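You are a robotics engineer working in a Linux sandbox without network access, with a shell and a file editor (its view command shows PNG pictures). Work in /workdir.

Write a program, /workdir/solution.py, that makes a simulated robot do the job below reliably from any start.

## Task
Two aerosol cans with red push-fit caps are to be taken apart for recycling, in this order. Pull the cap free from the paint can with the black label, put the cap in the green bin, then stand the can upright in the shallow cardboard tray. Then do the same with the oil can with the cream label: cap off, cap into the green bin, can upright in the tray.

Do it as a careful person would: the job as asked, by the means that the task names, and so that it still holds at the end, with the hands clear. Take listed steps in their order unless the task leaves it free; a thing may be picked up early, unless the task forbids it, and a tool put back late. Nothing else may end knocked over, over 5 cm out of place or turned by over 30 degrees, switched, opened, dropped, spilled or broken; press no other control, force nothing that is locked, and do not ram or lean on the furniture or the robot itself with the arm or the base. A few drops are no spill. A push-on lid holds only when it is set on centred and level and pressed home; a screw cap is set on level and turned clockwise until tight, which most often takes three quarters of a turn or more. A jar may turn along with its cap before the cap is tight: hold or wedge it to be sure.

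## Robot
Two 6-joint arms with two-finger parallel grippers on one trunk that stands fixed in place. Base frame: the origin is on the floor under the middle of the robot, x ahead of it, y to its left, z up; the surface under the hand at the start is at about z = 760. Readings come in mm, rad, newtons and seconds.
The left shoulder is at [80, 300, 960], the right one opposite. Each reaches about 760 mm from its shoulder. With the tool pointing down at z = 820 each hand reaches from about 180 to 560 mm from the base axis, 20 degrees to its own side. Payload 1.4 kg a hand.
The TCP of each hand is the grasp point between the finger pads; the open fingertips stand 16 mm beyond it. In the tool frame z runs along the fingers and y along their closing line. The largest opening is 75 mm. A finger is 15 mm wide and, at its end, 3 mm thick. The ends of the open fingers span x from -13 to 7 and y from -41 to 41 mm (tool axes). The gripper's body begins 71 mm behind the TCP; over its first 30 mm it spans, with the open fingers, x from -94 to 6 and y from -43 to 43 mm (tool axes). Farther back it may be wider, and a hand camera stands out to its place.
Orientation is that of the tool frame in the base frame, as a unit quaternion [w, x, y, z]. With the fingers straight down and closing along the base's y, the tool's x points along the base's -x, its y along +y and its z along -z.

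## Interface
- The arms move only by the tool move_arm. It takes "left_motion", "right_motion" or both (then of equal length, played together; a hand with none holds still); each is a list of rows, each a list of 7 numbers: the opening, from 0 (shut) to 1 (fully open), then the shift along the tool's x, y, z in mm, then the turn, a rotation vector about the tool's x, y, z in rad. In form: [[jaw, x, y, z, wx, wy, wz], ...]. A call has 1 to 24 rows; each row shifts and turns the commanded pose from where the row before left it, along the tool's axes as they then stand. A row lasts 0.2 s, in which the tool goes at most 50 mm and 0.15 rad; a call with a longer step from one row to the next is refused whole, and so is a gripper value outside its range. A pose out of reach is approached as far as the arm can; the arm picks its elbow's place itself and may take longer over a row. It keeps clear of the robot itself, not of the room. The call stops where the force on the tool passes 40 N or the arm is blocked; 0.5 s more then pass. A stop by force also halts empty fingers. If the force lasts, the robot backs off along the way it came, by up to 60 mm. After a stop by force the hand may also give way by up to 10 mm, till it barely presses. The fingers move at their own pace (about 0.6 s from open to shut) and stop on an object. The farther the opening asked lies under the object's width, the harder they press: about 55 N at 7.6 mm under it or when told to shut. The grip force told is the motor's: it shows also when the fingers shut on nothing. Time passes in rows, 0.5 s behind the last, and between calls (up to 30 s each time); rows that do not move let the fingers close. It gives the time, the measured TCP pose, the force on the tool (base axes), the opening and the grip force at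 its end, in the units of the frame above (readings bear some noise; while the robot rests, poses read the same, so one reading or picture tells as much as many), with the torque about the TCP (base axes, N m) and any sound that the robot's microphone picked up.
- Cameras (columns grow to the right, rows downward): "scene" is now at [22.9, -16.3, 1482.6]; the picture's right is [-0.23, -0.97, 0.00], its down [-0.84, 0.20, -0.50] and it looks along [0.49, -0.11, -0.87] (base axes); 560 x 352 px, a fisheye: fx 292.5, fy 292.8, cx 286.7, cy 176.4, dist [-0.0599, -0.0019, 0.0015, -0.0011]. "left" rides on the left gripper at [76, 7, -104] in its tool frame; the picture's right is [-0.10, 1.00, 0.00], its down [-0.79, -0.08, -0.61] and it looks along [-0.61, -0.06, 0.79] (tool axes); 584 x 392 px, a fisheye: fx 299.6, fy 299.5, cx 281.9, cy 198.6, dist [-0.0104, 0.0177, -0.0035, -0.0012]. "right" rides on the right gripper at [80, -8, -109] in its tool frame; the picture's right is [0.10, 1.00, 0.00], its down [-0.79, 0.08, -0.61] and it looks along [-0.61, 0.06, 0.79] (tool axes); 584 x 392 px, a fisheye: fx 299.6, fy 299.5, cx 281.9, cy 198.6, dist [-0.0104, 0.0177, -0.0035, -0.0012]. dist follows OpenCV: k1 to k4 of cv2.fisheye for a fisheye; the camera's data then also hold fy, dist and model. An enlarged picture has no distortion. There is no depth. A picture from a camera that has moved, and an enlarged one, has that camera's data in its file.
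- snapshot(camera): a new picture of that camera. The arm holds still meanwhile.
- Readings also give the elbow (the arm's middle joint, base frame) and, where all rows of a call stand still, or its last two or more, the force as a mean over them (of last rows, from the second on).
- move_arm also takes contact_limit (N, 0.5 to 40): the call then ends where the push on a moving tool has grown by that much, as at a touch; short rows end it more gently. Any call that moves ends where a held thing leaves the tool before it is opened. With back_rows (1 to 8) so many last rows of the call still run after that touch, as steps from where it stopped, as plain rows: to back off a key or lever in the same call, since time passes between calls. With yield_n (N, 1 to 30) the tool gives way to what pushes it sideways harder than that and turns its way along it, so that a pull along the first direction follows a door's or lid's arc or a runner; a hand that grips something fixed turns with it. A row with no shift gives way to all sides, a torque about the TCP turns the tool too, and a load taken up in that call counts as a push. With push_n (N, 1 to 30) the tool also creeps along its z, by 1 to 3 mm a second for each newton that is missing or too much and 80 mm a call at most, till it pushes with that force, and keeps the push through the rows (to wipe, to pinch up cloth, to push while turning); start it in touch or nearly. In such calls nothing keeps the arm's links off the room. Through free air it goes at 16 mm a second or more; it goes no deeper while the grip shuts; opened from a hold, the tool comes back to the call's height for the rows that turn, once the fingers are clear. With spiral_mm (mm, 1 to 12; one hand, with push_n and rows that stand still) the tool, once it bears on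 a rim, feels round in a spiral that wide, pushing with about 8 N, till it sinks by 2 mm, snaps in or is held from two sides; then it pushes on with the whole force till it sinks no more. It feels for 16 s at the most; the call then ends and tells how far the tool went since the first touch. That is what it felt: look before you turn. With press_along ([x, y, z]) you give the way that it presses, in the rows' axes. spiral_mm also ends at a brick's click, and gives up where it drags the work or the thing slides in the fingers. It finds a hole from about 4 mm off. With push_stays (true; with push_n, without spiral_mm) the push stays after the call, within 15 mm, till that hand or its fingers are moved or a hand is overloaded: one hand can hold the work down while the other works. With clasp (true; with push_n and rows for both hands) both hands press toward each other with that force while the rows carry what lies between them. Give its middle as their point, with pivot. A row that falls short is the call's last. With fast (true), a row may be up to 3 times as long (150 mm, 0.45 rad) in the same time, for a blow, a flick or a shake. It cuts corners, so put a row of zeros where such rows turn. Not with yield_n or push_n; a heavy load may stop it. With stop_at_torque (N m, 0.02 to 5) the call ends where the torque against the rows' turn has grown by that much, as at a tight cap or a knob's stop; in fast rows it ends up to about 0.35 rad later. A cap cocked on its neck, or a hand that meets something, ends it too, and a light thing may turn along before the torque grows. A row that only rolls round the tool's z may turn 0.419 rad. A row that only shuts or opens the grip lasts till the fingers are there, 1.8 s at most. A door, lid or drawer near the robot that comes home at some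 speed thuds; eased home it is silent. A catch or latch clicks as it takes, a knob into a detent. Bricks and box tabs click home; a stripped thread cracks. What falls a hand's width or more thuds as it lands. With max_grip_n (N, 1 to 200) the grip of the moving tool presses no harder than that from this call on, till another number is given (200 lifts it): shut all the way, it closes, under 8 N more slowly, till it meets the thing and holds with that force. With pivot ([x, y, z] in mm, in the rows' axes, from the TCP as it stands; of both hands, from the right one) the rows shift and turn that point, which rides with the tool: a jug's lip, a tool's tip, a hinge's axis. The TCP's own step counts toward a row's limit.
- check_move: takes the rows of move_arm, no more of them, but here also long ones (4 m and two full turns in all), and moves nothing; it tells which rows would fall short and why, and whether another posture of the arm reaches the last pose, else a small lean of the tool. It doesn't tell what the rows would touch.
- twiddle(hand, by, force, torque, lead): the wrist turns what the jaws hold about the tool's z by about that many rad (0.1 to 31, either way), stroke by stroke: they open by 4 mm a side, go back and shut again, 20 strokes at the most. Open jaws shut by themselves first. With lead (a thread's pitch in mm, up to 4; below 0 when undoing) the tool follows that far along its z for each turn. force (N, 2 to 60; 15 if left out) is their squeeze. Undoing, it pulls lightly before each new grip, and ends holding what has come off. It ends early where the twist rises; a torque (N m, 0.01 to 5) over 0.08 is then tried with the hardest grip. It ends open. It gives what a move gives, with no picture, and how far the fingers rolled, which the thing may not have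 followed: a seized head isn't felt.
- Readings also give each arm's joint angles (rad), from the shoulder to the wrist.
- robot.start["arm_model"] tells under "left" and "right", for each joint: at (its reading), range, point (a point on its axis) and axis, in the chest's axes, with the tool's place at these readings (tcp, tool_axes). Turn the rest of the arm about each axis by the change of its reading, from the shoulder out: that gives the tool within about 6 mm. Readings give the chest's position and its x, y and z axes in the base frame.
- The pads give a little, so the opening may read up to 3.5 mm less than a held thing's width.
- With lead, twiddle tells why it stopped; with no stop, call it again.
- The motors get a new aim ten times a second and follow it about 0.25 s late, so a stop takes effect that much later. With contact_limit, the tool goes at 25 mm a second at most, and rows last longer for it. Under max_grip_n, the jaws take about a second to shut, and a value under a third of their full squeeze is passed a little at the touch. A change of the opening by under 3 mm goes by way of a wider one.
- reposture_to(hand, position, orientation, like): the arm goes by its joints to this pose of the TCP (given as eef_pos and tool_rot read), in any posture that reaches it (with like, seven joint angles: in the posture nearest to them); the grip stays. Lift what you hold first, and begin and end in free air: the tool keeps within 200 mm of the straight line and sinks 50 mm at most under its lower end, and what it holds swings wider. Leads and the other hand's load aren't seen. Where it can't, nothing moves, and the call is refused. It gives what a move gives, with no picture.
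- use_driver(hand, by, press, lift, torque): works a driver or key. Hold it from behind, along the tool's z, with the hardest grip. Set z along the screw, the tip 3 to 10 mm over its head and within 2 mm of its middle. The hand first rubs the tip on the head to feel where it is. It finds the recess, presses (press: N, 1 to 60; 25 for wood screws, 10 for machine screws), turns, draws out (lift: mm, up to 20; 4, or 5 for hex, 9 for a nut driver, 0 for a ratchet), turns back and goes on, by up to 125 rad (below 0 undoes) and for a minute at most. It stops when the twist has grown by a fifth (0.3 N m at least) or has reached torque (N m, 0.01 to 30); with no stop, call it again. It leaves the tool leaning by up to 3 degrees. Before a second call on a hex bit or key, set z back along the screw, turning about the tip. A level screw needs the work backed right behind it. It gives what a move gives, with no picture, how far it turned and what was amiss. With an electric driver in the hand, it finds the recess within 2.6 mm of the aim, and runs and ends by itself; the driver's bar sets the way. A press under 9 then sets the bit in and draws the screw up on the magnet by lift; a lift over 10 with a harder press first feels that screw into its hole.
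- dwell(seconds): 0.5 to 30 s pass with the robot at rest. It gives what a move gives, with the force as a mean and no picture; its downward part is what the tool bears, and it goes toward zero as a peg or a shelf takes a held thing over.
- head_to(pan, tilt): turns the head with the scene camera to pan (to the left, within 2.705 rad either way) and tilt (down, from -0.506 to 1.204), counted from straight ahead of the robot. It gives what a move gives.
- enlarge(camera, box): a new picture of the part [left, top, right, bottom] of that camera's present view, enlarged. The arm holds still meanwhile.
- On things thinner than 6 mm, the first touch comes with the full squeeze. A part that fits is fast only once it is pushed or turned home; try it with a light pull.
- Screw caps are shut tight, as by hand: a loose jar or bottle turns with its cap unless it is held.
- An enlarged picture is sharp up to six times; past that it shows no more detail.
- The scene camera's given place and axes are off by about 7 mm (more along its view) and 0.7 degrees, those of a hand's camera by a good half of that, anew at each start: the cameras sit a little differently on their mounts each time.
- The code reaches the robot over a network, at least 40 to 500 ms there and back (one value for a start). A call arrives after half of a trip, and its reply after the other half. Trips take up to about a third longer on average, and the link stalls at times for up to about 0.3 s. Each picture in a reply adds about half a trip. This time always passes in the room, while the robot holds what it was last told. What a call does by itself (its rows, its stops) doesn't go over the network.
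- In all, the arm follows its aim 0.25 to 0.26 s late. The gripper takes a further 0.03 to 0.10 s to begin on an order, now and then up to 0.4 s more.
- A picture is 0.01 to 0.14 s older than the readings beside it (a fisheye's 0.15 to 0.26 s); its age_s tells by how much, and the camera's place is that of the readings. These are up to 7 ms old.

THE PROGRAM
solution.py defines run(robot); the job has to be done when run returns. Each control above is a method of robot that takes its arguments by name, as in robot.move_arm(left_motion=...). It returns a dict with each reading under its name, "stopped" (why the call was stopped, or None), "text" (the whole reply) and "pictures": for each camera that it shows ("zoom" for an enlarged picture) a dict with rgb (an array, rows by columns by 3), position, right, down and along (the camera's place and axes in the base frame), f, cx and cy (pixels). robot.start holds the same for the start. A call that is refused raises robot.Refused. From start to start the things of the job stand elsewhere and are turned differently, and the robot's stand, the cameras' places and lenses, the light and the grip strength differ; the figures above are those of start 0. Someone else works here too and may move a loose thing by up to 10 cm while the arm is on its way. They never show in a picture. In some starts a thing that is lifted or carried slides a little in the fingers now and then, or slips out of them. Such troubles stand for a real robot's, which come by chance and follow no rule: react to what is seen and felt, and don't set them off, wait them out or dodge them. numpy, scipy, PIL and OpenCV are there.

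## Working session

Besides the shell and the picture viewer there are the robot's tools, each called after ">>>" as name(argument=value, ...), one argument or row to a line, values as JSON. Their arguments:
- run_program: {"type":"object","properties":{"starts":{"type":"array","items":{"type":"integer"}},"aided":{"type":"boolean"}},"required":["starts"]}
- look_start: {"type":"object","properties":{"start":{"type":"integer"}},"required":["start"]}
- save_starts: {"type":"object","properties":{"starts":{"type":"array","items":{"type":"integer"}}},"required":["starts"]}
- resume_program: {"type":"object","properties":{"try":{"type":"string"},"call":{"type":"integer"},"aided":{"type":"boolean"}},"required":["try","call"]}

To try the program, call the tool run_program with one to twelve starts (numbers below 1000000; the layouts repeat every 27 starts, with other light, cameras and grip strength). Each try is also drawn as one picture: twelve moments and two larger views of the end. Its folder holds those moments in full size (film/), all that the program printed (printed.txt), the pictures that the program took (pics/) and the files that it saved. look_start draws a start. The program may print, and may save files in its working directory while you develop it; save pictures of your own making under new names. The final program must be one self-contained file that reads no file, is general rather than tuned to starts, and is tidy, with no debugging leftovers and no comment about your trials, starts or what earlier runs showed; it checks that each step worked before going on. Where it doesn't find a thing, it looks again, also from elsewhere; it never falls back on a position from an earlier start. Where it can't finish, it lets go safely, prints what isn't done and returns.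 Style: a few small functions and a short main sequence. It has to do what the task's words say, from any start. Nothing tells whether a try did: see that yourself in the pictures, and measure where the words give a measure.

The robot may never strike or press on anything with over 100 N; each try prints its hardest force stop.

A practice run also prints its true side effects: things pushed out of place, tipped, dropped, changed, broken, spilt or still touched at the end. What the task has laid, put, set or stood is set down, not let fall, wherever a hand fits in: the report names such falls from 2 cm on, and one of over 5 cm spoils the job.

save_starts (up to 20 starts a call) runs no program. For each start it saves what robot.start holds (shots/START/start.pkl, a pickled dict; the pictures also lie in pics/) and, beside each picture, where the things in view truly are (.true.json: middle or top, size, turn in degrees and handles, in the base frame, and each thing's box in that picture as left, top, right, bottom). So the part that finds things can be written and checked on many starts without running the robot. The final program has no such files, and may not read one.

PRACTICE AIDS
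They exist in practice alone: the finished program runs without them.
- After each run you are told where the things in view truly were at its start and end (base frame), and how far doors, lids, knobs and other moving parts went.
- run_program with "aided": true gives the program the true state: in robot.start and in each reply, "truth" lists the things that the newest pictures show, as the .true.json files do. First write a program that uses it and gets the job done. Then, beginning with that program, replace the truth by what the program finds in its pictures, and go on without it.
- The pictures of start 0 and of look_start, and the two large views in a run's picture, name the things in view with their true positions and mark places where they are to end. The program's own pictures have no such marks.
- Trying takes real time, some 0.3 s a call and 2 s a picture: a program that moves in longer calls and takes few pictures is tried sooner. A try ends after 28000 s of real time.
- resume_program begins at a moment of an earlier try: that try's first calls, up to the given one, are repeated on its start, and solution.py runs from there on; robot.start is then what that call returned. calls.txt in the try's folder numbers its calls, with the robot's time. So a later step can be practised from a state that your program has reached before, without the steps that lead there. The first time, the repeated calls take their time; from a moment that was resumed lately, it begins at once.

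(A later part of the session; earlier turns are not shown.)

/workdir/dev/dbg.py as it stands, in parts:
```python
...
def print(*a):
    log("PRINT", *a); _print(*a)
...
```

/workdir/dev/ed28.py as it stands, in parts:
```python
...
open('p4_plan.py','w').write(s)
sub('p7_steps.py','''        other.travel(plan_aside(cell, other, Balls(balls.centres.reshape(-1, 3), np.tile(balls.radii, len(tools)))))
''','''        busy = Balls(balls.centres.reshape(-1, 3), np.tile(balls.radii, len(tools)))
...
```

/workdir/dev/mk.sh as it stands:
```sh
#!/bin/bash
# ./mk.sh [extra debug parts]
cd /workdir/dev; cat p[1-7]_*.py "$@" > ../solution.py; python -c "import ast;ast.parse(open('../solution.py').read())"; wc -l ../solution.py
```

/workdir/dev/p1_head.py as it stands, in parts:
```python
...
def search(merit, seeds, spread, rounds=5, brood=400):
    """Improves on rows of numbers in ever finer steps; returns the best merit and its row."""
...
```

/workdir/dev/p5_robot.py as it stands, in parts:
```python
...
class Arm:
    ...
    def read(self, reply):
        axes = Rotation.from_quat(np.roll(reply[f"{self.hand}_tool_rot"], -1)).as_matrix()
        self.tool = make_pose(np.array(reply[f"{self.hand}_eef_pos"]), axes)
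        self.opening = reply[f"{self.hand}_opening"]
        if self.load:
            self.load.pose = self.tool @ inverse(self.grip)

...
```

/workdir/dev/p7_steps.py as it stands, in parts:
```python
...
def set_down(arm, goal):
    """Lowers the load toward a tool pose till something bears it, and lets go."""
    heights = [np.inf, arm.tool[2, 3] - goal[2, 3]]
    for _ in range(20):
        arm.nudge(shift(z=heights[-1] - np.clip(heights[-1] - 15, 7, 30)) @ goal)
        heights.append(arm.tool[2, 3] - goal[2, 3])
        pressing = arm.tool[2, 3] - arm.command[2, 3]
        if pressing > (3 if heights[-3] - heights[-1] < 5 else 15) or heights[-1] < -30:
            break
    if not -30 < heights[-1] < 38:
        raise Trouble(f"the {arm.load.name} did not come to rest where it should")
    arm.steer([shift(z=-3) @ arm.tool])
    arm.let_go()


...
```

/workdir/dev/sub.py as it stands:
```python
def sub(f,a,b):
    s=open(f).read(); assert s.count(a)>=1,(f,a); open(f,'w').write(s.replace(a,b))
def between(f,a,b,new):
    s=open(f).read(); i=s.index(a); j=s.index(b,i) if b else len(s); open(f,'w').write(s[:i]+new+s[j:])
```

```bash
cd /workdir/runs; n=$(grep -n "grasp right oil can's cap" 040_start97/out.txt | head -1 | cut -d: -f1); grep -v "fingers" 040_start97/out.txt | cut -c1-130 | sed -n "$((n-4)),\$p" | grep -v "fit .* scene\|fit .* zoom" | head -130
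```

```text
 429.0    mv l 9 [273.1 -31.4 893.2] off [-0.3  2.1 -5.2] [ 0.5  0.5 -0.1] F [ 1. -2. -2.] op 74.9
 435.1    mv l 20 [ 328.2  343.5 1021.1] off [-0.7  0.8 -2.2] [0.6 0.3 0.4] F [ 0. -1. -3.] op 74.9
 439.7    mv l 20 [  67.8  596.  1084.3] off [-1.7 -1.1  1.9] [0.6 0.5 1. ] F [ 2. -2. -3.] op 74.9
 439.7 grasp right oil can's cap [344. -40. 779.]p75 [-1.  0. 19.]p75
 445.9    mv r 23 [ 336.8 -424.1 1011.9] off [0.6 0.  8. ] [ 0.4 -3.2  0.2] F [-3.  0. -3.] op 74.9
 451.1    mv r 23 [323.  -17.7 872.7] off [11.   2.8  7.9] [ 0.3 -3.3  0.1] F [-1. -2. -0.] op 74.9
 451.1   fit 4 right oil can's cap/cap 1.26 [ 26.   28.5   4.3  14.6 -12.3]
 451.1   fit 4 right oil can's cap/cap 1.25 [ 26.3  28.9   2.4  15.  -12.3]
 451.1 PRINT the oil can's cap is not where it seemed to be
 453.5 withdraw left
 455.0    mv l 4 [  68.4  597.9 1083.5] off [-0.9 -1.4  1.5] [0.5 0.3 0.1] F [-0. -1. -1.] op 74.9
 455.0 withdraw right
 456.8    mv r 6 [314.9 -20.5 905.6] off [ 8.1  2.9 17. ] [ 1.3 -3.5 -0.1] F [ 0.  1. -2.] op 74.9
 456.8 survey
 462.9    mv r 23 [ 375.8 -411.1 1008. ] off [-2.4 -0.4  0.6] [-0.6 -0.4 -0.7] F [3. 0. 2.] op 74.9
 468.1    mv r 23 [  70.6 -596.4 1085.2] off [-4.5  1.5  1. ] [-1.1 -0.1 -0.7] F [ 1. -1.  1.] op 74.9
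 470.4 grasp left oil can's cap [336. -27. 780.]p45 [ 3.  0. 20.]p45
 482.1    mv l 20 [287.1 384.2 987.7] off [-0.2 -0.8 -5. ] [ 0.6  0.2 -0.2] F [-0.  2.  1.] op 74.9
 486.8    mv l 20 [333.6  50.8 861. ] off [-0.1 -4.1 -6.6] [-0.  -0.1 -0.5] F [-3.  1.  1.] op 74.9
 486.8   fit 9 left oil can's cap/cap 1.07 [ 13.3 -21.5  -4.7  -1.3  -1.7]
 486.8   fit 9 left oil can's cap/cap 1.07 [ 13.  -21.4  -4.6  -1.3  -1.5]
 490.4    mv l 12 [315.7 -11.6 808. ] off [-1.1 -1.2 -8.2] [0.6 0.5 0.3] F [-2.  2.  2.] op 74.9
 490.4   fit 10 left oil can's cap/cap 0.85 [-3.3  5.5  0.4 -0.1  0.2]
 490.4   fit 10 left oil can's cap/cap 0.85 [-3.4  5.6  0.4 -0.1  0.2]
 492.9    mv l 6 [320.6 -22.  790.9] off [-1.3 -1.1 -8.3] [0.5 0.6 0.1] F [-2.  2.  1.] op 74.9
 494.7    mv l 6 [319.3 -37.4 776.4] off [-0.1 -1.7 -9.1] [0.3 0.4 0.2] F [-2.  2.  1.] op 74.9
 496.1    mv l 4 [320.  -38.8 775.5] off [ 0.5 -0.8 -8.9] [0.  0.3 0.3] F [-1.  2.  1.] op 74.9
 497.7    mv l 1 [322.1 -40.7 776.8] off [ -1.6   1.1 -10.2] [0.6 0.8 0.4] F [-1.  1.  0.] op 63.6
 499.9    mv l 8 [321.2 -38.6 826.1] off [ 0.9 -2.1  0.7] [-0.4 -0.4 -0. ] F [-0. -1. -2.] op 63.6
 499.9 put_in_bin left [532.  63. 797.]p67
 506.0    mv l 19 [531.1  61.  952.3] off [  1.4   2.2 -10.6] [0.7 0.4 0.3] F [-6.  4. -3.] op 63.6
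 506.0   fit 11 left green bin/ 0.95 [-18.7  -6.7  -1.1  -3.    0.4   2.1]
 506.0   fit 11 left green bin/ 0.29 [-21.6  -9.2  -3.2  -2.3   0.7   1.5]
 508.7    mv l 6 [516.4  61.4 931.1] off [-0.9 -1.4 -1.2] [ 0.3 -0.3 -0.3] F [ 6. -3.  1.] op 63.6
 510.4    mv l 5 [513.2  58.4 938.4] off [ 0.1 -2.   0.9] [-0.  -0.5 -0.1] F [ 0.  1. -1.] op 63.6
 510.4 set_down left [514.  58. 796.]p67
 512.4    mv l 7 [514.7  56.6 912.2] off [-0.5 -0.8 -2.9] [-0.1 -0.2  0. ] F [ 4. -2.  1.] op 63.6
 514.5    mv l 7 [514.2  58.1 886.5] off [-0.6 -1.1 -7.2] [0.1 0.3 0.1] F [ 1. -1.  1.] op 63.6
 516.5    mv l 7 [516.6  55.7 864.8] off [ -3.    0.9 -15.5] [0.7 1.2 0.1] F [-0. -1.  1.] op 63.6
 516.5 PRINT the oil can's cap did not come to rest where it should
 518.1 withdraw left
 521.2    mv l 12 [ 498.1   65.8 1030. ] off [ 0.2 -1.7 -9.5] [0.6 0.8 0.2] F [-4.  3. -3.] op 63.6
 521.2 withdraw right
 522.6    mv r 4 [  72.5 -596.8 1081.2] off [-2.3  0.8  2.8] [-0.5 -0.1 -0.1] F [-0.  2. -2.] op 74.9
 522.6 survey
 524.9 put_in_bin left [583. 104. 798.]p64
 533.0    mv l 10 [580.3 102.8 955.2] off [  2.5   1.6 -12.3] [ 0.5  0.6 -0.1] F [ 0. -1.  1.] op 63.6
 533.0   fit 15 left green bin/ 0.91 [-6.9  0.3  1.3 -1.4  1.1  0.3]
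 533.0   fit 15 left green bin/ 0.42 [-13.7  -6.   -6.4  -1.5  -0.3   0.3]
 535.6    mv l 5 [579.5 104.1 940.2] off [ 0.2  1.2 -8.2] [ 0.3  0.5 -0. ] F [ 4. -2.  1.] op 63.6
 535.6 set_down left [577. 104. 799.]p64
 537.7    mv l 7 [577.  104.5 903.9] off [ 0.5  0.4 -1.9] [-0.3 -0.4  0.1] F [ 4. -3.  0.] op 63.6
 539.7    mv l 7 [577.6 102.7 876. ] off [ 0.2  1.4 -4. ] [ 0.1 -0.1  0.4] F [ 4. -2.  0.] op 63.6
 541.8    mv l 7 [579.7 102.6 857.2] off [ -2.3   2.5 -15.2] [0.8 1.  0.4] F [ 1. -0.  1.] op 63.6
 541.8 PRINT the oil can's cap did not come to rest where it should
 543.4 withdraw left
 546.4    mv l 12 [ 557.8  111.4 1017.2] off [ 0.5  0.3 -5.9] [0.5 0.4 0.2] F [-3.  1. -3.] op 63.6
 546.4 withdraw right
 547.9    mv r 4 [  74.5 -597.8 1080.5] off [-1.9  0.8  2.2] [-0.4  0.  -0.2] F [-1.  2. -2.] op 74.9
 547.9 survey
 550.1 put_in_bin left [572. 110. 798.]p66
 558.2    mv l 7 [571.2 111.3 953.9] off [  1.1  -1.6 -10.8] [0.7 0.2 0.3] F [-2.  1.  0.] op 63.6
 558.2   fit 19 left green bin/ 0.84 [-0.2 -2.4  0.2 -2.5  0.3  0.9]
 558.2   fit 19 left green bin/ 0.37 [ -9.2 -11.5  -8.   -2.8  -0.5   0.2]
 560.8    mv l 5 [576.1 104.7 945.2] off [ -0.3  -0.8 -12.7] [ 0.9  0.8 -0.1] F [-8.  4. -2.] op 63.6
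 560.8 set_down left [575. 106. 798.]p66
 562.9    mv l 7 [574.9 106.  910.5] off [-0.6 -1.2 -8. ] [ 0.5  0.3 -0.4] F [ 2. -1.  1.] op 63.6
 564.9    mv l 7 [575.8 105.  878.1] off [-1.7 -0.7 -5.6] [ 0.5  0.3 -0.2] F [-1.  1. -1.] op 63.6
 566.9    mv l 7 [575.7 105.  856.1] off [ -2.8  -0.1 -13.6] [ 0.8  0.9 -0.1] F [-2.  1.  1.] op 63.6
 569.0    mv l 7 [575.3 104.3 828.4] off [ -3.4   1.1 -15.9] [0.8 1.3 0. ] F [-2.  2.  2.] op 63.6
 570.4    mv l 4 [576.1 104.3 829.1] off [-0.8  0.  -3.7] [0.2 0.1 0. ] F [ 4. -2.  0.] op 63.6
 571.5    mv l 1 [575.3 104.9 827. ] off [ 0.  -0.6 -1.6] [0.1 0.1 0. ] F [ 5. -1.  0.] op 74.9
 575.1    mv l 15 [575.2 104.9 950.7] off [-0.5  0.  -9. ] [0.5 0.9 0.1] F [-4.  3. -2.] op 74.9
 580.8    mv l 19 [ 330.6  464.9 1034.2] off [-2.6 -2.  -1.4] [0.1 0.3 0.4] F [ 2. -0.  1.] op 74.9
 585.2    mv l 19 [  67.8  594.3 1082.6] off [-1.7  0.6  3.6] [1.1 0.4 0.6] F [ 1. -2. -3.] op 74.9
 585.2 grasp right oil can [ 258. -131.  868.]p35 [  3.   0. 108.]p35
 591.0    mv r 21 [ 202.  -422.4 1006.5] off [-1.8  2.4 -3.7] [-0.1  0.2  0.4] F [-1. -1.  1.] op 74.9
 595.8    mv r 21 [ 257.  -217.9  932.2] off [-1.7  1.  -4.3] [-0.3 -0.1 -0.1] F [-1.  0.  1.] op 74.9
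 595.8   fit 21 right oil can/bare 0.44 [  6.9 -10.6   1.2  -0.6  -2.4]
 595.8   fit 21 right oil can/bare 0.44 [  6.9 -10.6   1.3  -0.6  -2.8]
 599.7    mv r 10 [ 268.6 -161.   894.7] off [-2.7 -0.4 -5.7] [-0.5  0.4 -0.1] F [ 3. -3.  0.] op 74.9
 599.7   fit 22 right oil can/bare 0.44 [ 2.8  2.   2.7 -0.   2.9]
 599.7   fit 22 right oil can/bare 0.44 [2.7 2.  2.8 0.  2.8]
 602.5    mv r 6 [ 265.7 -137.7  885.3] off [-1.9 -2.3 -6.6] [-1.4  0.4 -0.4] F [ 2. -2.  1.] op 74.9
 604.3    mv r 6 [ 267.8 -121.8  873.6] off [-2.4 -2.1 -8.5] [-1.5  0.6 -0.5] F [-0. -1.  2.] op 74.9
 605.9    mv r 1 [ 267.4 -121.6  873.2] off [-2.  -2.3 -8.1] [-1.6  0.4 -0.3] F [ 2. -2.  2.] op 64.3
 608.3    mv r 9 [ 271.3 -122.   927.4] off [0. 0. 0.] [0. 0. 0.] F [-2.  1. -5.] op 12.5
 608.3 PRINT the oil can slipped out of the right hand
 610.0 withdraw left
 611.4    mv l 4 [  68.3  596.3 1081.8] off [-0.8 -1.1  2.3] [0.5 0.3 0.1] F [-1. -2. -2.] op 74.9
 611.4 withdraw right
 612.7    mv r 1 [ 274.5 -118.8  934. ] off [-3.2 -3.2 -6.6] [-1.2  1.2 -0.3] F [-0.  1. -2.] op 74.9
 615.5    mv r 11 [ 272.2 -159.4 1079.6] off [-0.5 -0.9 -7.8] [-1.4  1.9 -0.4] F [-2.  2. -1.] op 74.9
 615.5 survey
 621.0    mv r 20 [ 227.2 -384.3 1078.3] off [-2.8 -2.9  0.2] [-2.2  1.8 -1.1] F [ 0.  0. -0.] op 74.9
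 625.6    mv r 20 [  72.2 -593.5 1075.6] off [-6.1 -1.4 10.6] [-2.1  2.1 -0.9] F [ 1.  0. -0.] op 74.9
 627.9 grasp right oil can [ 243. -137.  868.]p35 [  3.   0. 108.]p35
 637.7    mv r 21 [ 206.5 -418.2 1002.1] off [-6.8 -0.3 -0.2] [-1.1  2.3 -0.2] F [-1. -0.  1.] op 74.9
 642.5    mv r 21 [ 248.6 -220.   935.7] off [-8.5 -3.3 -7.8] [-1.1  2.5 -0.2] F [ 0. -1.  1.] op 74.9
 642.5   fit 26 right oil can/bare 0.43 [11.6 -9.9  1.4 -0.4 -4.6]
 642.5   fit 26 right oil can/bare 0.43 [ 11.5 -10.    1.4  -0.4  -4.5]
 646.3    mv r 11 [ 253.5 -164.4  893.8] off [-10.2  -3.9  -9.5] [-1.3  2.6 -0.4] F [-1. -2.  2.] op 74.9
 646.3   fit 27 right oil can/bare 0.46 [-1.8  1.4  2.2 -0.1 -0.5]
 646.3   fit 27 right oil can/bare 0.46 [-1.7  1.4  2.2  0.  -0.5]
 649.2    mv r 6 [ 252.6 -144.3  884.2] off [-11.7  -6.7 -11.4] [-2.1  2.6 -0.6] F [ 1. -1.  1.] op 74.9
 650.6    mv r 4 [ 251.3 -146.3  881.8] off [-11.9  -7.5 -10.8] [-2.2  2.4 -0.7] F [-0. -0.  1.] op 74.9
 652.4    mv r 6 [ 251.3 -127.9  872.4] off [-11.4  -7.6 -11.9] [-2.3  2.6 -0.7] F [ 1. -2.  2.] op 74.9
 654.0    mv r 1 [ 251.5 -127.9  872.4] off [-11.6  -7.6 -11.9] [-2.3  2.5 -0.6] F [-0. -0.  1.] op 64.6
 656.4    mv r 9 [ 261.6 -125.3  929.2] off [-0.5 -0.   2.5] [ 0.2 -0.2  0.4] F [ 1. -1. -5.] op 64.6
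 661.7    mv r 16 [ 463.5 -229.5  997.1] off [ 4.3 -3.7 -2.3] [-1.2 -0.6 -0.4] F [-3. -0. -5.] op 64.6
 665.5    mv r 16 [ 719.  -318.3 1014.6] off [ 4.  -3.2  2.5] [-1.7 -2.3 -0.3] F [-9.  0. -6.] op 64.6
 667.8 stand right [ 710. -321.  875.]p35
 667.8 set_down right [ 710. -321.  875.]p35
 670.8    mv r 7 [ 711.9 -318.5  990.7] off [ 2.2 -5.5 -3.6] [-2.1 -1.3 -0.3] F [ 1. -1. -0.] op 64.6
 672.8    mv r 7 [ 710.4 -318.8  954.2] off [ 1.9 -7.4  2.9] [-2.4 -2.3 -0. ] F [ 4. -1. -1.] op 64.6
 674.9    mv r 7 [ 708.4 -319.3  914.3] off [ 3.7 -8.9 12.8] [-2.2 -3.6 -0.2] F [ 8.  1. -3.] op 64.6
 676.7    mv r 6 [ 710.9 -320.3  898.1] off [ 3.  -9.3  4.4] [-2.  -3.  -0.2] F [ 3. -0. -2.] op 64.6
 678.1    mv r 4 [ 711.2 -320.4  894.2] off [ 2.  -9.6 -0.1] [-1.8 -2.1 -0.3] F [ 0.  0. -2.] op 64.6
 679.6    mv r 4 [ 709.5 -320.9  890.6] off [ 2.7 -9.4 -3.5] [-1.7 -1.6 -0.2] F [-4.  0. -2.] op 64.6
 681.0    mv r 4 [ 708.7 -320.3  879.5] off [ 4.2 -9.8  0.6] [-1.6 -2.2 -0.4] F [-8. -0. -3.] op 64.6
 682.5    mv r 4 [ 712.5 -321.   878.8] off [ 1.9 -9.5 -5.7] [-1.5 -1.8 -0.6] F [-4.  0. -2.] op 64.6
 683.9    mv r 4 [ 713.9 -320.2  878.3] off [ -1.8 -10.  -12.2] [-1.6 -0.9 -0.4] F [ 1. -0.  0.] op 64.6
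 685.3    mv r 4 [ 713.5 -315.1  879.3] off [ 0.4 -5.1 -4. ] [-1.3 -1.   0.1] F [ 2.  0. -2.] op 64.6
 686.4    mv r 1 [ 716.7 -314.8  882.3] off [-2.8 -5.4 -7. ] [-1.3  0.   0.1] F [-4.  0. -2.] op 74.9
 688.8    mv r 9 [ 638.7 -309.3  953.1] off [ -9.   -6.6 -12. ] [-1.1  1.5 -0.3] F [ 6. -1. -0.] op 74.9
 690.5 withdraw left
 691.9    mv l 4 [  68.9  598.6 1081.5] off [-0.6 -1.5  2.4] [0.5 0.3 0.2] F [-1. -2. -2.] op 74.9
 691.9 withdraw right
 693.9    mv r 7 [ 643.8 -306.2 1010.7] off [-5.2 -3.1 -7.6] [-1.2  1.2 -0.4] F [ 0. -1. -2.] op 74.9
 693.9 survey
```

```bash
cd /workdir/runs; python - <<'E'
import glob,re,numpy as np
free=[];fin=[]
for f in sorted(glob.glob('0[1-3]*/out.txt')):
    if 'calls.txt' and not open(f.replace('out.txt','calls.txt')).readline().strip(): continue
    if f[:3] in('038','039','040','029'): continue
    L=open(f).read().split('\n')
    for i,l in enumerate(L):
        m=re.search(r'set_down (\w+) \[(.*?)\]',l)
        if not m: continue
        gz=float(m[2].split()[2]); rows=[]
        for k in L[i+1:]:
            mm=re.search(r'mv \w (\d+) \[(.*?)\] off \[(.*?)\]',k)
            if not mm or mm[1]=='1': break
            rows.append((float(mm[2].split()[2])-gz,-float(mm[3].split()[2])))
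        if len(rows)<3: continue
        rows=rows[:-1]; end=rows[-1][0]
        fin.append((round(end),round(rows[-1][0]-rows[-2][0]),round(rows[-1][1]),f[:13]))
        free.append((max([p for h,p in rows if h>end+8] or [0]),f[:13]))
a=np.array([x[0] for x in free]); print(len(a),np.histogram(a,[-50,5,8,10,11,12,13,14,15,30])); print(sorted(free)[-6:])
print(sorted(fin)[-12:]); print(sorted(fin,key=lambda x:x[1])[:8]); print(np.percentile([x[0] for x in fin],[0,5,50,95,100]))
E
```

```text
273 (array([189,  41,  37,   2,   3,   0,   0,   0,   0]), array([-50,   5,   8,  10,  11,  12,  13,  14,  15,  30]))
[(9.9, '026_start554/'), (10.0, '022_start9/ou'), (10.1, '022_start19/o'), (11.2, '021_start24/o'), (11.5, '037_start43/o'), (11.7, '026_start556/')]
[(33, -2, 7, '021_start7/ou'), (33, -1, -4, '021_start7/ou'), (51, -22, 7, '014_start0/ou'), (58, -11, -23, '021_start9/ou'), (63, -2, 53, '017_start0/ou'), (66, -2, -21, '017_start0/ou'), (66, -1, -22, '017_start0/ou'), (67, -2, -20, '017_start0/ou'), (67, -1, -19, '017_start0/ou'), (67, 0, -22, '017_start0/ou'), (69, -3, 71, '017_start0/ou'), (74, -1, -14, '017_start0/ou')]
[(51, -22, 7, '014_start0/ou'), (58, -11, -23, '021_start9/ou'), (27, -10, 18, '025_start1/ou'), (69, -3, 71, '017_start0/ou'), (32, -3, 1, '021_start9/ou'), (-7, -3, 8, '024_start25/o'), (63, -2, 53, '017_start0/ou'), (67, -2, -20, '017_start0/ou')]
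[-16.   -9.4  -2.   32.4  74. ]
```

```bash
cd /workdir/dev; python - <<'E'
from sub import *
sub('p7_steps.py','< 5 else 15) or','< 5 else 17) or')
E
mkdir -p bak41; cp p[1-7]_*.py bak41/; ./mk.sh dbg.py
```

```text
1595 ../solution.py
```

>>> run_program(
  starts=[5400,5403,5404,5405,5407,5409,5410,5411,5412,5413,5415,5416],
  aided=true,
)

```text
start 5400: the program ran to its end; ended at 442 s after 187 calls; force stops 0; side effects: none; picture: runs/041_start5400/film.png
truly, at the start (base frame, mm): spray can middle [431.0, -304.0, 849.0], turned -13.0 degrees; lid middle [431.0, -304.0, 933.0], turned -13.0 degrees; bin green top [442.0, -6.0, 764.0], turned 174.0 degrees; small cardboard tray middle [792.0, -72.0, 796.0], turned -76.0 degrees; penetrating oil can middle [443.0, 337.0, 841.0], turned -128.0 degrees; lid middle [443.0, 337.0, 913.0], turned -128.0 degrees; parts bin middle [442.0, -6.0, 822.0], turned 174.0 degrees
truly, at the end (base frame, mm): spray can middle [697.0, -208.0, 853.0], turned -74.0 degrees; lid middle [439.0, 63.0, 797.0], turned 169.0 degrees; small cardboard tray middle [792.0, -72.0, 796.0], turned -75.0 degrees; penetrating oil can middle [665.0, 25.0, 845.0], turned -151.0 degrees; lid middle [408.0, -20.0, 787.0], turned -141.0 degrees
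Both caps are in the bin and both cans stand in the tray.

start 5403: the program ran to its end; ended at 499 s after 200 calls; force stops 0; side effects: none; picture: runs/041_start5403/film.png
truly, at the start (base frame, mm): spray can middle [490.0, -426.0, 849.0], turned 175.0 degrees; lid middle [490.0, -426.0, 933.0], turned 175.0 degrees; bin green top [359.0, -134.0, 764.0], turned 161.0 degrees; small cardboard tray middle [776.0, -143.0, 796.0], turned -10.0 degrees; penetrating oil can middle [461.0, 182.0, 841.0], turned 43.0 degrees; lid middle [461.0, 182.0, 913.0], turned 43.0 degrees; parts bin middle [359.0, -134.0, 822.0], turned 161.0 degrees
truly, at the end (base frame, mm): spray can middle [653.0, -221.0, 853.0], turned -159.0 degrees; lid middle [347.0, -59.0, 790.0], turned 140.0 degrees; bin green top [359.0, -134.0, 764.0], turned 161.0 degrees; small cardboard tray middle [776.0, -143.0, 796.0], turned -10.0 degrees; penetrating oil can middle [688.0, -4.0, 845.0], turned 41.0 degrees; lid middle [314.0, -155.0, 787.0], turned 47.0 degrees
the paint can slipped out of the right hand
Both caps are in the bin and both cans stand in the tray.

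start 5404: the program ran to its end; ended at 462 s after 188 calls; force stops 0; side effects: none; picture: runs/041_start5404/film.png
truly, at the start (base frame, mm): spray can middle [374.0, -166.0, 849.0], turned -25.0 degrees; lid middle [374.0, -166.0, 933.0], turned -25.0 degrees; bin green top [390.0, 113.0, 764.0], turned 180.0 degrees; small cardboard tray middle [750.0, 100.0, 796.0], turned -90.0 degrees; penetrating oil can middle [502.0, 309.0, 841.0], turned -168.0 degrees; lid middle [502.0, 309.0, 913.0], turned -168.0 degrees; parts bin middle [390.0, 113.0, 822.0], turned 180.0 degrees
truly, at the end (base frame, mm): spray can middle [652.0, -53.0, 853.0], turned -37.0 degrees; lid middle [355.0, 175.0, 790.0], turned -74.0 degrees; bin green top [390.0, 113.0, 764.0], turned 180.0 degrees; small cardboard tray middle [750.0, 100.0, 796.0], turned -90.0 degrees; penetrating oil can middle [646.0, 207.0, 845.0], turned 168.0 degrees; lid middle [360.0, 92.0, 787.0], turned -169.0 degrees
Both caps are in the bin and both cans stand in the tray.

start 5405: the program ran to its end; ended at 437 s after 190 calls; force stops 0; side effects: none; picture: runs/041_start5405/film.png
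truly, at the start (base frame, mm): spray can middle [491.0, -541.0, 849.0], turned 62.0 degrees; lid middle [491.0, -541.0, 933.0], turned 62.0 degrees; bin green top [416.0, -173.0, 764.0], turned -5.0 degrees; small cardboard tray middle [781.0, -177.0, 796.0], turned 170.0 degrees; penetrating oil can middle [541.0, 153.0, 841.0], turned -36.0 degrees; lid middle [541.0, 153.0, 913.0], turned -36.0 degrees
truly, at the end (base frame, mm): spray can middle [655.0, -255.0, 853.0], turned 118.0 degrees; lid middle [394.0, -113.0, 790.0], turned 61.0 degrees; bin green top [418.0, -172.0, 764.0], turned -5.0 degrees; small cardboard tray middle [781.0, -177.0, 796.0], turned 170.0 degrees; penetrating oil can middle [665.0, -70.0, 845.0], turned -121.0 degrees; lid middle [384.0, -204.0, 787.0], turned -83.0 degrees
Both caps are in the bin and both cans stand in the tray.

start 5407: the program ran to its end; ended at 430 s after 175 calls; force stops 0; side effects: none; picture: runs/041_start5407/film.png
truly, at the start (base frame, mm): spray can middle [680.0, 139.0, 849.0], turned -73.0 degrees; lid middle [680.0, 139.0, 933.0], turned -73.0 degrees; bin green top [400.0, 308.0, 764.0], turned 45.0 degrees; small cardboard tray middle [656.0, 536.0, 796.0], turned -57.0 degrees; penetrating oil can middle [206.0, 566.0, 841.0], turned -3.0 degrees; lid middle [206.0, 566.0, 913.0], turned -3.0 degrees; parts bin middle [400.0, 308.0, 822.0], turned 45.0 degrees
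truly, at the end (base frame, mm): spray can middle [594.0, 607.0, 853.0], turned -18.0 degrees; lid middle [337.0, 321.0, 790.0], turned -20.0 degrees; small cardboard tray middle [656.0, 536.0, 796.0], turned -57.0 degrees; penetrating oil can middle [626.0, 392.0, 845.0], turned -82.0 degrees; lid middle [405.0, 254.0, 787.0], turned 0.0 degrees
Both caps are in the bin and both cans stand in the tray.

start 5409: the program ran to its end; ended at 458 s after 203 calls; force stops 0; side effects: none; picture: runs/041_start5409/film.png
truly, at the start (base frame, mm): spray can middle [487.0, -458.0, 849.0], turned 40.0 degrees; lid middle [487.0, -458.0, 933.0], turned 40.0 degrees; bin green top [405.0, -114.0, 764.0], turned 171.0 degrees; small cardboard tray middle [761.0, -85.0, 796.0], turned -88.0 degrees; penetrating oil can middle [387.0, 106.0, 841.0], turned 171.0 degrees; lid middle [387.0, 106.0, 913.0], turned 171.0 degrees; parts bin middle [405.0, -114.0, 822.0], turned 171.0 degrees
truly, at the end (base frame, mm): spray can middle [640.0, -215.0, 853.0], turned 45.0 degrees; lid middle [422.0, -76.0, 796.0], turned 60.0 degrees; bin green top [409.0, -112.0, 764.0], turned 170.0 degrees; small cardboard tray middle [761.0, -85.0, 796.0], turned -88.0 degrees; penetrating oil can middle [647.0, 59.0, 845.0], turned 161.0 degrees; lid middle [366.0, -180.0, 802.0], turned -150.0 degrees
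Both caps are in the bin and both cans stand in the tray.

start 5410: the program ran to its end; ended at 434 s after 178 calls; force stops 0; side effects: none; picture: runs/041_start5410/film.png
truly, at the start (base frame, mm): spray can middle [395.0, -459.0, 849.0], turned 36.0 degrees; lid middle [395.0, -459.0, 933.0], turned 36.0 degrees; bin green top [380.0, -239.0, 764.0], turned 178.0 degrees; small cardboard tray middle [710.0, -39.0, 796.0], turned -5.0 degrees; penetrating oil can middle [425.0, 55.0, 841.0], turned -41.0 degrees; lid middle [425.0, 55.0, 913.0], turned -41.0 degrees; parts bin middle [380.0, -239.0, 822.0], turned 178.0 degrees
truly, at the end (base frame, mm): spray can middle [619.0, -129.0, 853.0], turned 106.0 degrees; lid middle [350.0, -304.0, 790.0], turned 85.0 degrees; bin green top [380.0, -239.0, 764.0], turned 178.0 degrees; small cardboard tray middle [710.0, -39.0, 796.0], turned -5.0 degrees; penetrating oil can middle [609.0, -5.0, 845.0], turned -124.0 degrees; lid middle [346.0, -215.0, 787.0], turned -89.0 degrees
Both caps are in the bin and both cans stand in the tray.

start 5411: the program ran to its end; ended at 446 s after 184 calls; force stops 0; side effects: none; picture: runs/041_start5411/film.png
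truly, at the start (base frame, mm): spray can middle [364.0, -223.0, 849.0], turned 25.0 degrees; lid middle [364.0, -223.0, 933.0], turned 25.0 degrees; bin green top [390.0, 133.0, 764.0], turned 9.0 degrees; small cardboard tray middle [754.0, 19.0, 796.0], turned 73.0 degrees; penetrating oil can middle [501.0, 397.0, 841.0], turned 19.0 degrees; lid middle [501.0, 397.0, 913.0], turned 19.0 degrees; parts bin middle [390.0, 133.0, 822.0], turned 9.0 degrees
truly, at the end (base frame, mm): spray can middle [626.0, -38.0, 853.0], turned -5.0 degrees; lid middle [343.0, 200.0, 790.0], turned -14.0 degrees; bin green top [390.0, 133.0, 764.0], turned 9.0 degrees; small cardboard tray middle [754.0, 19.0, 796.0], turned 73.0 degrees; penetrating oil can middle [669.0, 164.0, 845.0], turned -22.0 degrees; lid middle [364.0, 115.0, 787.0], turned 13.0 degrees
Both caps are in the bin and both cans stand in the tray.

start 5412: the program ran to its end; ended at 461 s after 185 calls; force stops 0; side effects: none; picture: runs/041_start5412/film.png
truly, at the start (base frame, mm): spray can middle [536.0, -138.0, 849.0], turned -110.0 degrees; lid middle [536.0, -138.0, 933.0], turned -110.0 degrees; bin green top [420.0, 88.0, 764.0], turned -19.0 degrees; small cardboard tray middle [740.0, 163.0, 796.0], turned -90.0 degrees; penetrating oil can middle [459.0, 427.0, 841.0], turned -97.0 degrees; lid middle [459.0, 427.0, 913.0], turned -97.0 degrees; parts bin middle [420.0, 88.0, 822.0], turned -19.0 degrees
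truly, at the end (base frame, mm): spray can middle [636.0, 40.0, 853.0], turned -70.0 degrees; lid middle [417.0, 164.0, 790.0], turned 175.0 degrees; bin green top [422.0, 91.0, 764.0], turned -20.0 degrees; small cardboard tray middle [740.0, 163.0, 796.0], turned -90.0 degrees; penetrating oil can middle [607.0, 266.0, 845.0], turned -103.0 degrees; lid middle [381.0, 83.0, 787.0], turned -131.0 degrees
Both caps are in the bin and both cans stand in the tray.

start 5413: the program ran to its end; ended at 495 s after 185 calls; force stops 0; side effects: none; picture: runs/041_start5413/film.png
truly, at the start (base frame, mm): spray can middle [414.0, -401.0, 849.0], turned -39.0 degrees; lid middle [414.0, -401.0, 933.0], turned -39.0 degrees; bin green top [435.0, -121.0, 764.0], turned 169.0 degrees; small cardboard tray middle [802.0, -152.0, 796.0], turned -91.0 degrees; penetrating oil can middle [498.0, 199.0, 841.0], turned -100.0 degrees; lid middle [498.0, 199.0, 913.0], turned -100.0 degrees; parts bin middle [435.0, -121.0, 822.0], turned 169.0 degrees
truly, at the end (base frame, mm): spray can middle [698.0, -265.0, 853.0], turned 0.0 degrees; lid middle [413.0, -49.0, 790.0], turned -53.0 degrees; bin green top [435.0, -121.0, 764.0], turned 169.0 degrees; small cardboard tray middle [802.0, -152.0, 796.0], turned -91.0 degrees; penetrating oil can middle [677.0, -23.0, 845.0], turned -92.0 degrees; lid middle [391.0, -160.0, 787.0], turned -79.0 degrees
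Both caps are in the bin and both cans stand in the tray.

start 5415: the program ran to its end; ended at 474 s after 187 calls; force stops 0; side effects: none; picture: runs/041_start5415/film.png
truly, at the start (base frame, mm): spray can middle [411.0, -249.0, 849.0], turned 47.0 degrees; lid middle [411.0, -249.0, 933.0], turned 47.0 degrees; bin green top [378.0, 50.0, 764.0], turned 0.0 degrees; small cardboard tray middle [706.0, -16.0, 796.0], turned 101.0 degrees; penetrating oil can middle [428.0, 333.0, 841.0], turned -9.0 degrees; lid middle [428.0, 333.0, 913.0], turned -9.0 degrees; parts bin middle [378.0, 50.0, 822.0], turned 0.0 degrees
truly, at the end (base frame, mm): spray can middle [619.0, -137.0, 853.0], turned 41.0 degrees; lid middle [344.0, 116.0, 790.0], turned 9.0 degrees; bin green top [380.0, 53.0, 764.0], turned 0.0 degrees; small cardboard tray middle [706.0, -16.0, 796.0], turned 101.0 degrees; penetrating oil can middle [582.0, 57.0, 845.0], turned -115.0 degrees; lid middle [346.0, 12.0, 787.0], turned -48.0 degrees
Both caps are in the bin and both cans stand in the tray.

start 5416: the program ran to its end; ended at 323 s after 148 calls; force stops 0; side effects: spray paint tipped; picture: runs/041_start5416/film.png
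truly, at the start (base frame, mm): spray can middle [337.0, -168.0, 849.0], turned 146.0 degrees; lid middle [337.0, -168.0, 933.0], turned 146.0 degrees; bin green top [533.0, 41.0, 764.0], turned 125.0 degrees; small cardboard tray middle [771.0, -204.0, 796.0], turned -139.0 degrees; penetrating oil can middle [779.0, 334.0, 841.0], turned 131.0 degrees; lid middle [779.0, 334.0, 913.0], turned 131.0 degrees; parts bin middle [533.0, 41.0, 822.0], turned 125.0 degrees
truly, at the end (base frame, mm): spray can middle [472.0, -129.0, 793.0], turned -114.0 degrees; lid middle [526.0, -6.0, 790.0], turned -119.0 degrees; bin green top [528.0, 39.0, 764.0], turned 125.0 degrees; small cardboard tray middle [790.0, -212.0, 796.0], turned -137.0 degrees; penetrating oil can middle [779.0, 334.0, 841.0], turned 131.0 degrees; lid middle [779.0, 334.0, 913.0], turned 131.0 degrees
the paint can slipped out of the left hand
no free hand can grip the paint can
no free hand can grip the paint can
no free hand can grip the paint can
no free hand can grip the paint can
no free hand can grip the paint can
no free hand can grip the paint can
no free hand can grip the paint can
no free hand can grip the paint can
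no free hand can grip the paint can
no free hand can grip the paint can
no free hand can grip the paint can
Not done: the paint can is not in the tray, the oil can is not in the tray, the oil can's cap is not in the green bin
```

```bash
cd /workdir/runs/041_start5416; n=$(grep -n "slipped" out.txt | head -1 | cut -d: -f1); sed -n "$((n-30)),$((n+40))p" out.txt | cut -c1-140
```

```text
  90.6    mv r 6 [ 330.7 -161.4 1167.9] off [1.2 1.9 1.6] [-0.1 -0.2  0.1] F [-2.  1. -3.] op 63.7
  90.6 put_in_bin right [537.   9. 803.]p62
  96.3    mv l 15 [457.8  30.4 982.2] off [ 8.  -2.9 26.1] [-1.7 -5.6 -0.3] F [-4. -0. -4.] op 64.4
 100.1    mv l 15 [693.1 150.  937.3] off [ 3.9  2.7 27.1] [ 0.1 -4.9 -0.1] F [-10.  -1.  -3.] op 64.4
 104.8    mv r 14 [ 413.7 -113.7 1056. ] off [ 1.8  2.9 -0.8] [ 0.2 -0.1  0.5] F [-2. -1. -3.] op 63.7
 108.2    mv r 14 [536.3   6.9 953.8] off [ 0.5  2.2 -5.8] [-0.2  0.4  0.6] F [-7. -3. -3.] op 63.7
 108.2   fit 7 right green bin/ 0.87 [-17.1  -0.9   4.5   0.4   3.   -1.2]
 108.2   fit 7 right green bin/ 0.66 [-36.3  -7.3 -12.    1.   -0.8   2.3]
 110.9    mv r 5 [520.1   8.4 940.1] off [0.4 1.9 6.7] [ 0.4 -0.6  0.5] F [6. 3. 1.] op 63.7
 112.6    mv r 5 [519.6   8.4 951.7] off [0.8 1.6 7.6] [ 0.4 -1.   0.3] F [8. 3. 2.] op 63.7
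 112.6 set_down right [520.   8. 808.]p62
 114.7    mv r 7 [520.5   9.5 922.4] off [0.3 0.2 6.9] [ 0.5 -0.8  0.2] F [6. 3. 1.] op 63.7
 116.8    mv r 7 [518.    7.1 890.4] off [2.2 1.2 8.9] [ 0.6 -0.8  0.3] F [6. 3. 1.] op 63.7
 118.8    mv r 7 [522.    8.4 876.3] off [ 0.2  0.8 -7. ] [-0.1  0.5  0.2] F [-0.  0.  2.] op 63.7
 120.9    mv r 7 [519.9   8.5 845.4] off [ 0.3  0.4 -6.1] [ 0.1  0.4 -0.1] F [-1. -1.  1.] op 63.7
 122.8    mv r 6 [521.5   9.1 825.1] off [-1.2 -0.6 -8.7] [ 0.   0.7 -0.2] F [-2. -0.  1.] op 63.7
 124.3    mv r 4 [519.5   8.2 815.8] off [-0.8 -0.7 -6.4] [-0.   0.6 -0. ] F [ 1. -0.  1.] op 63.7
 125.7    mv r 4 [520.2   8.5 810. ] off [-1.  -1.1 -7.6] [-0.2  0.7  0.2] F [-1.  1.  2.] op 63.7
 127.3    mv r 4 [520.2   8.4 805.7] off [ -1.2  -1.4 -10.3] [-0.1  0.9  0. ] F [1. 1. 3.] op 63.7
 128.7    mv r 4 [520.6   8.2 805.2] off [ -1.9  -1.5 -16.8] [-0.4  1.   0. ] F [-2. -0.  5.] op 63.7
 130.2    mv r 4 [520.7   8.6 806.1] off [-0.1 -0.4 -3.9] [-0.1  0.1 -0.1] F [4. 3. 2.] op 63.7
 131.5    mv r 1 [520.6   9.2 806.6] off [ 0.  -1.  -4.4] [-0.1  0.2 -0.1] F [-2.  0. -0.] op 75.0
 135.8    mv r 18 [520.    7.1 948.9] off [-0.  -0.  -0.7] [-0.3  0.3 -0.2] F [ 0. -0. -1.] op 75.0
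 135.8   fit 8 right fingers 0.66 [-0.5 -0.7  3. ]
 135.8 hand_over left
 144.6    mv r 23 [ 336.7 -448.3 1028.3] off [-2.3  0.4  1.3] [ 0.1 -0.1 -0.6] F [ 2. -1.  0.] op 75.0
 149.9    mv r 23 [  66.9 -594.1 1079.8] off [-0.8 -0.8  6.4] [-1.3  0.  -0.5] F [ 0. -0. -1.] op 75.0
 154.8    mv l 14 [ 513.    50.2 1022.5] off [ 4.1 -4.5 37.4] [-2.1 -6.5 -0.9] F [ 5. -1. -4.] op 64.1
 158.6    mv l 14 [ 363.8 -104.9  982.3] off [0. 0. 0.] [0. 0. 0.] F [-0.  0.  0.] op 0.0
 158.6    TEXT ['heard: thud', 'stopped in row 14 (left hand): the held thing left the tool; the commanded pose is now the measured one']
 158.6 PRINT the paint can slipped out of the left hand
 160.3 withdraw left
 161.7    mv l 1 [ 363.8 -104.9  982.3] off [0. 0. 0.] [0. 0. 0.] F [-0. -0. -0.] op 75.0
 164.3    mv l 9 [335.6 -12.  969. ] off [-0.5  2.4  3.9] [-0.4 -0.3  0.1] F [ 1. -2. -2.] op 75.0
 164.3 withdraw right
 165.8    mv r 4 [  67.4 -594.  1078.6] off [-0.4 -0.1  1.6] [-0.4  0.  -0.2] F [ 0. -1.  1.] op 75.0
 165.8 survey
 171.1    mv l 19 [ 324.3  369.7 1051. ] off [-0.3 -0.6  2.5] [ 0.2 -0.1 -0. ] F [ 0. -0. -2.] op 75.0
 175.6    mv l 19 [  68.6  594.3 1084.1] off [-2.5  0.6  2.1] [-0.   0.2  0.8] F [ 0. -2. -3.] op 75.0
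 177.9   fit 9 scene green bin/ 0.83 [525.5  39.2  34.9  -2.7]
 177.9   fit 9 scene green bin/ 0.83 [525.8  39.3  34.8  -2.8]
 177.9   fit 9 scene tray/ 0.58 [ 773.  -212.2   43.5    5.4]
 177.9   fit 9 scene tray/ 0.58 [ 774.3 -212.6   43.6    4.5]
 177.9   fit 9 scene paint can/bare 0.20 [385.4 -98.2]
 177.9   fit 9 scene oil can/capped 0.60 [776.4 337.2]
 177.9   fit 10 zoom oil can/capped 0.74 [ 3.4  0.8 -5.8 -0.3  0.8]
 177.9   fit 10 zoom oil can/capped 0.74 [ 3.1  0.7 -5.4 -0.3  0.9]
 177.9   fit 10 scene paint can/bare 0.21 [ 396.2 -101.3]
 177.9   fit 10 scene paint can/bare 0.22 [445.9   2. ]
 177.9   fit 10 scene paint can/bare 0.73 [470.7  19.7  -0.4]
 177.9   fit 10 scene paint can/bare 0.20 [ 396.2 -101.1]
 177.9   fit 10 scene paint can/bare 0.47 [ 447.6 -123.5   -0.4]
 177.9   fit 10 scene paint can/bare 0.20 [ 396.3 -101.2]
 177.9   fit 10 scene paint can/bare 0.47 [ 447.6 -123.3   -0.4]
 177.9   fit 11 zoom paint can/bare 0.58 [ 7.1 -1.4  1.6 -0.2  1.2]
 177.9   fit 11 zoom paint can/bare 0.58 [ 7.  -1.4  1.4 -0.3  1.3]
 177.9 PRINT no free hand can grip the paint can
 186.0 withdraw left
 187.5    mv l 4 [  69.3  594.6 1084.6] off [-0.9  0.1  0.2] [-0.1 -0.1 -0. ] F [-1.  1.  1.] op 75.0
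 187.5 withdraw right
 189.1    mv r 4 [  67.6 -592.7 1074.9] off [-0.2 -0.7  2.3] [-0.4 -0.  -0.3] F [-0.  1.  2.] op 75.0
 189.1 survey
 191.4   fit 12 scene green bin/ 0.83 [525.9  39.3  34.9  -3. ]
 191.4   fit 12 scene green bin/ 0.83 [526.   39.3  35.   -3.1]
 191.4   fit 12 scene tray/ 0.58 [ 774.4 -212.3   43.5    4.7]
 191.4   fit 12 scene tray/ 0.58 [ 774.  -212.1   43.6    4.6]
 191.4   fit 12 scene paint can/bare 0.20 [ 395.5 -101.2]
 191.4   fit 12 scene oil can/capped 0.61 [776.4 336.7]
 191.4   fit 13 zoom oil can/capped 0.74 [ 2.8  0.9 -5.2 -0.3  0.9]
 191.4   fit 13 zoom oil can/capped 0.74 [ 2.6  0.9 -5.2 -0.2  0.8]
 191.4   fit 13 scene paint can/bare 0.20 [ 396.3 -101.5]
```

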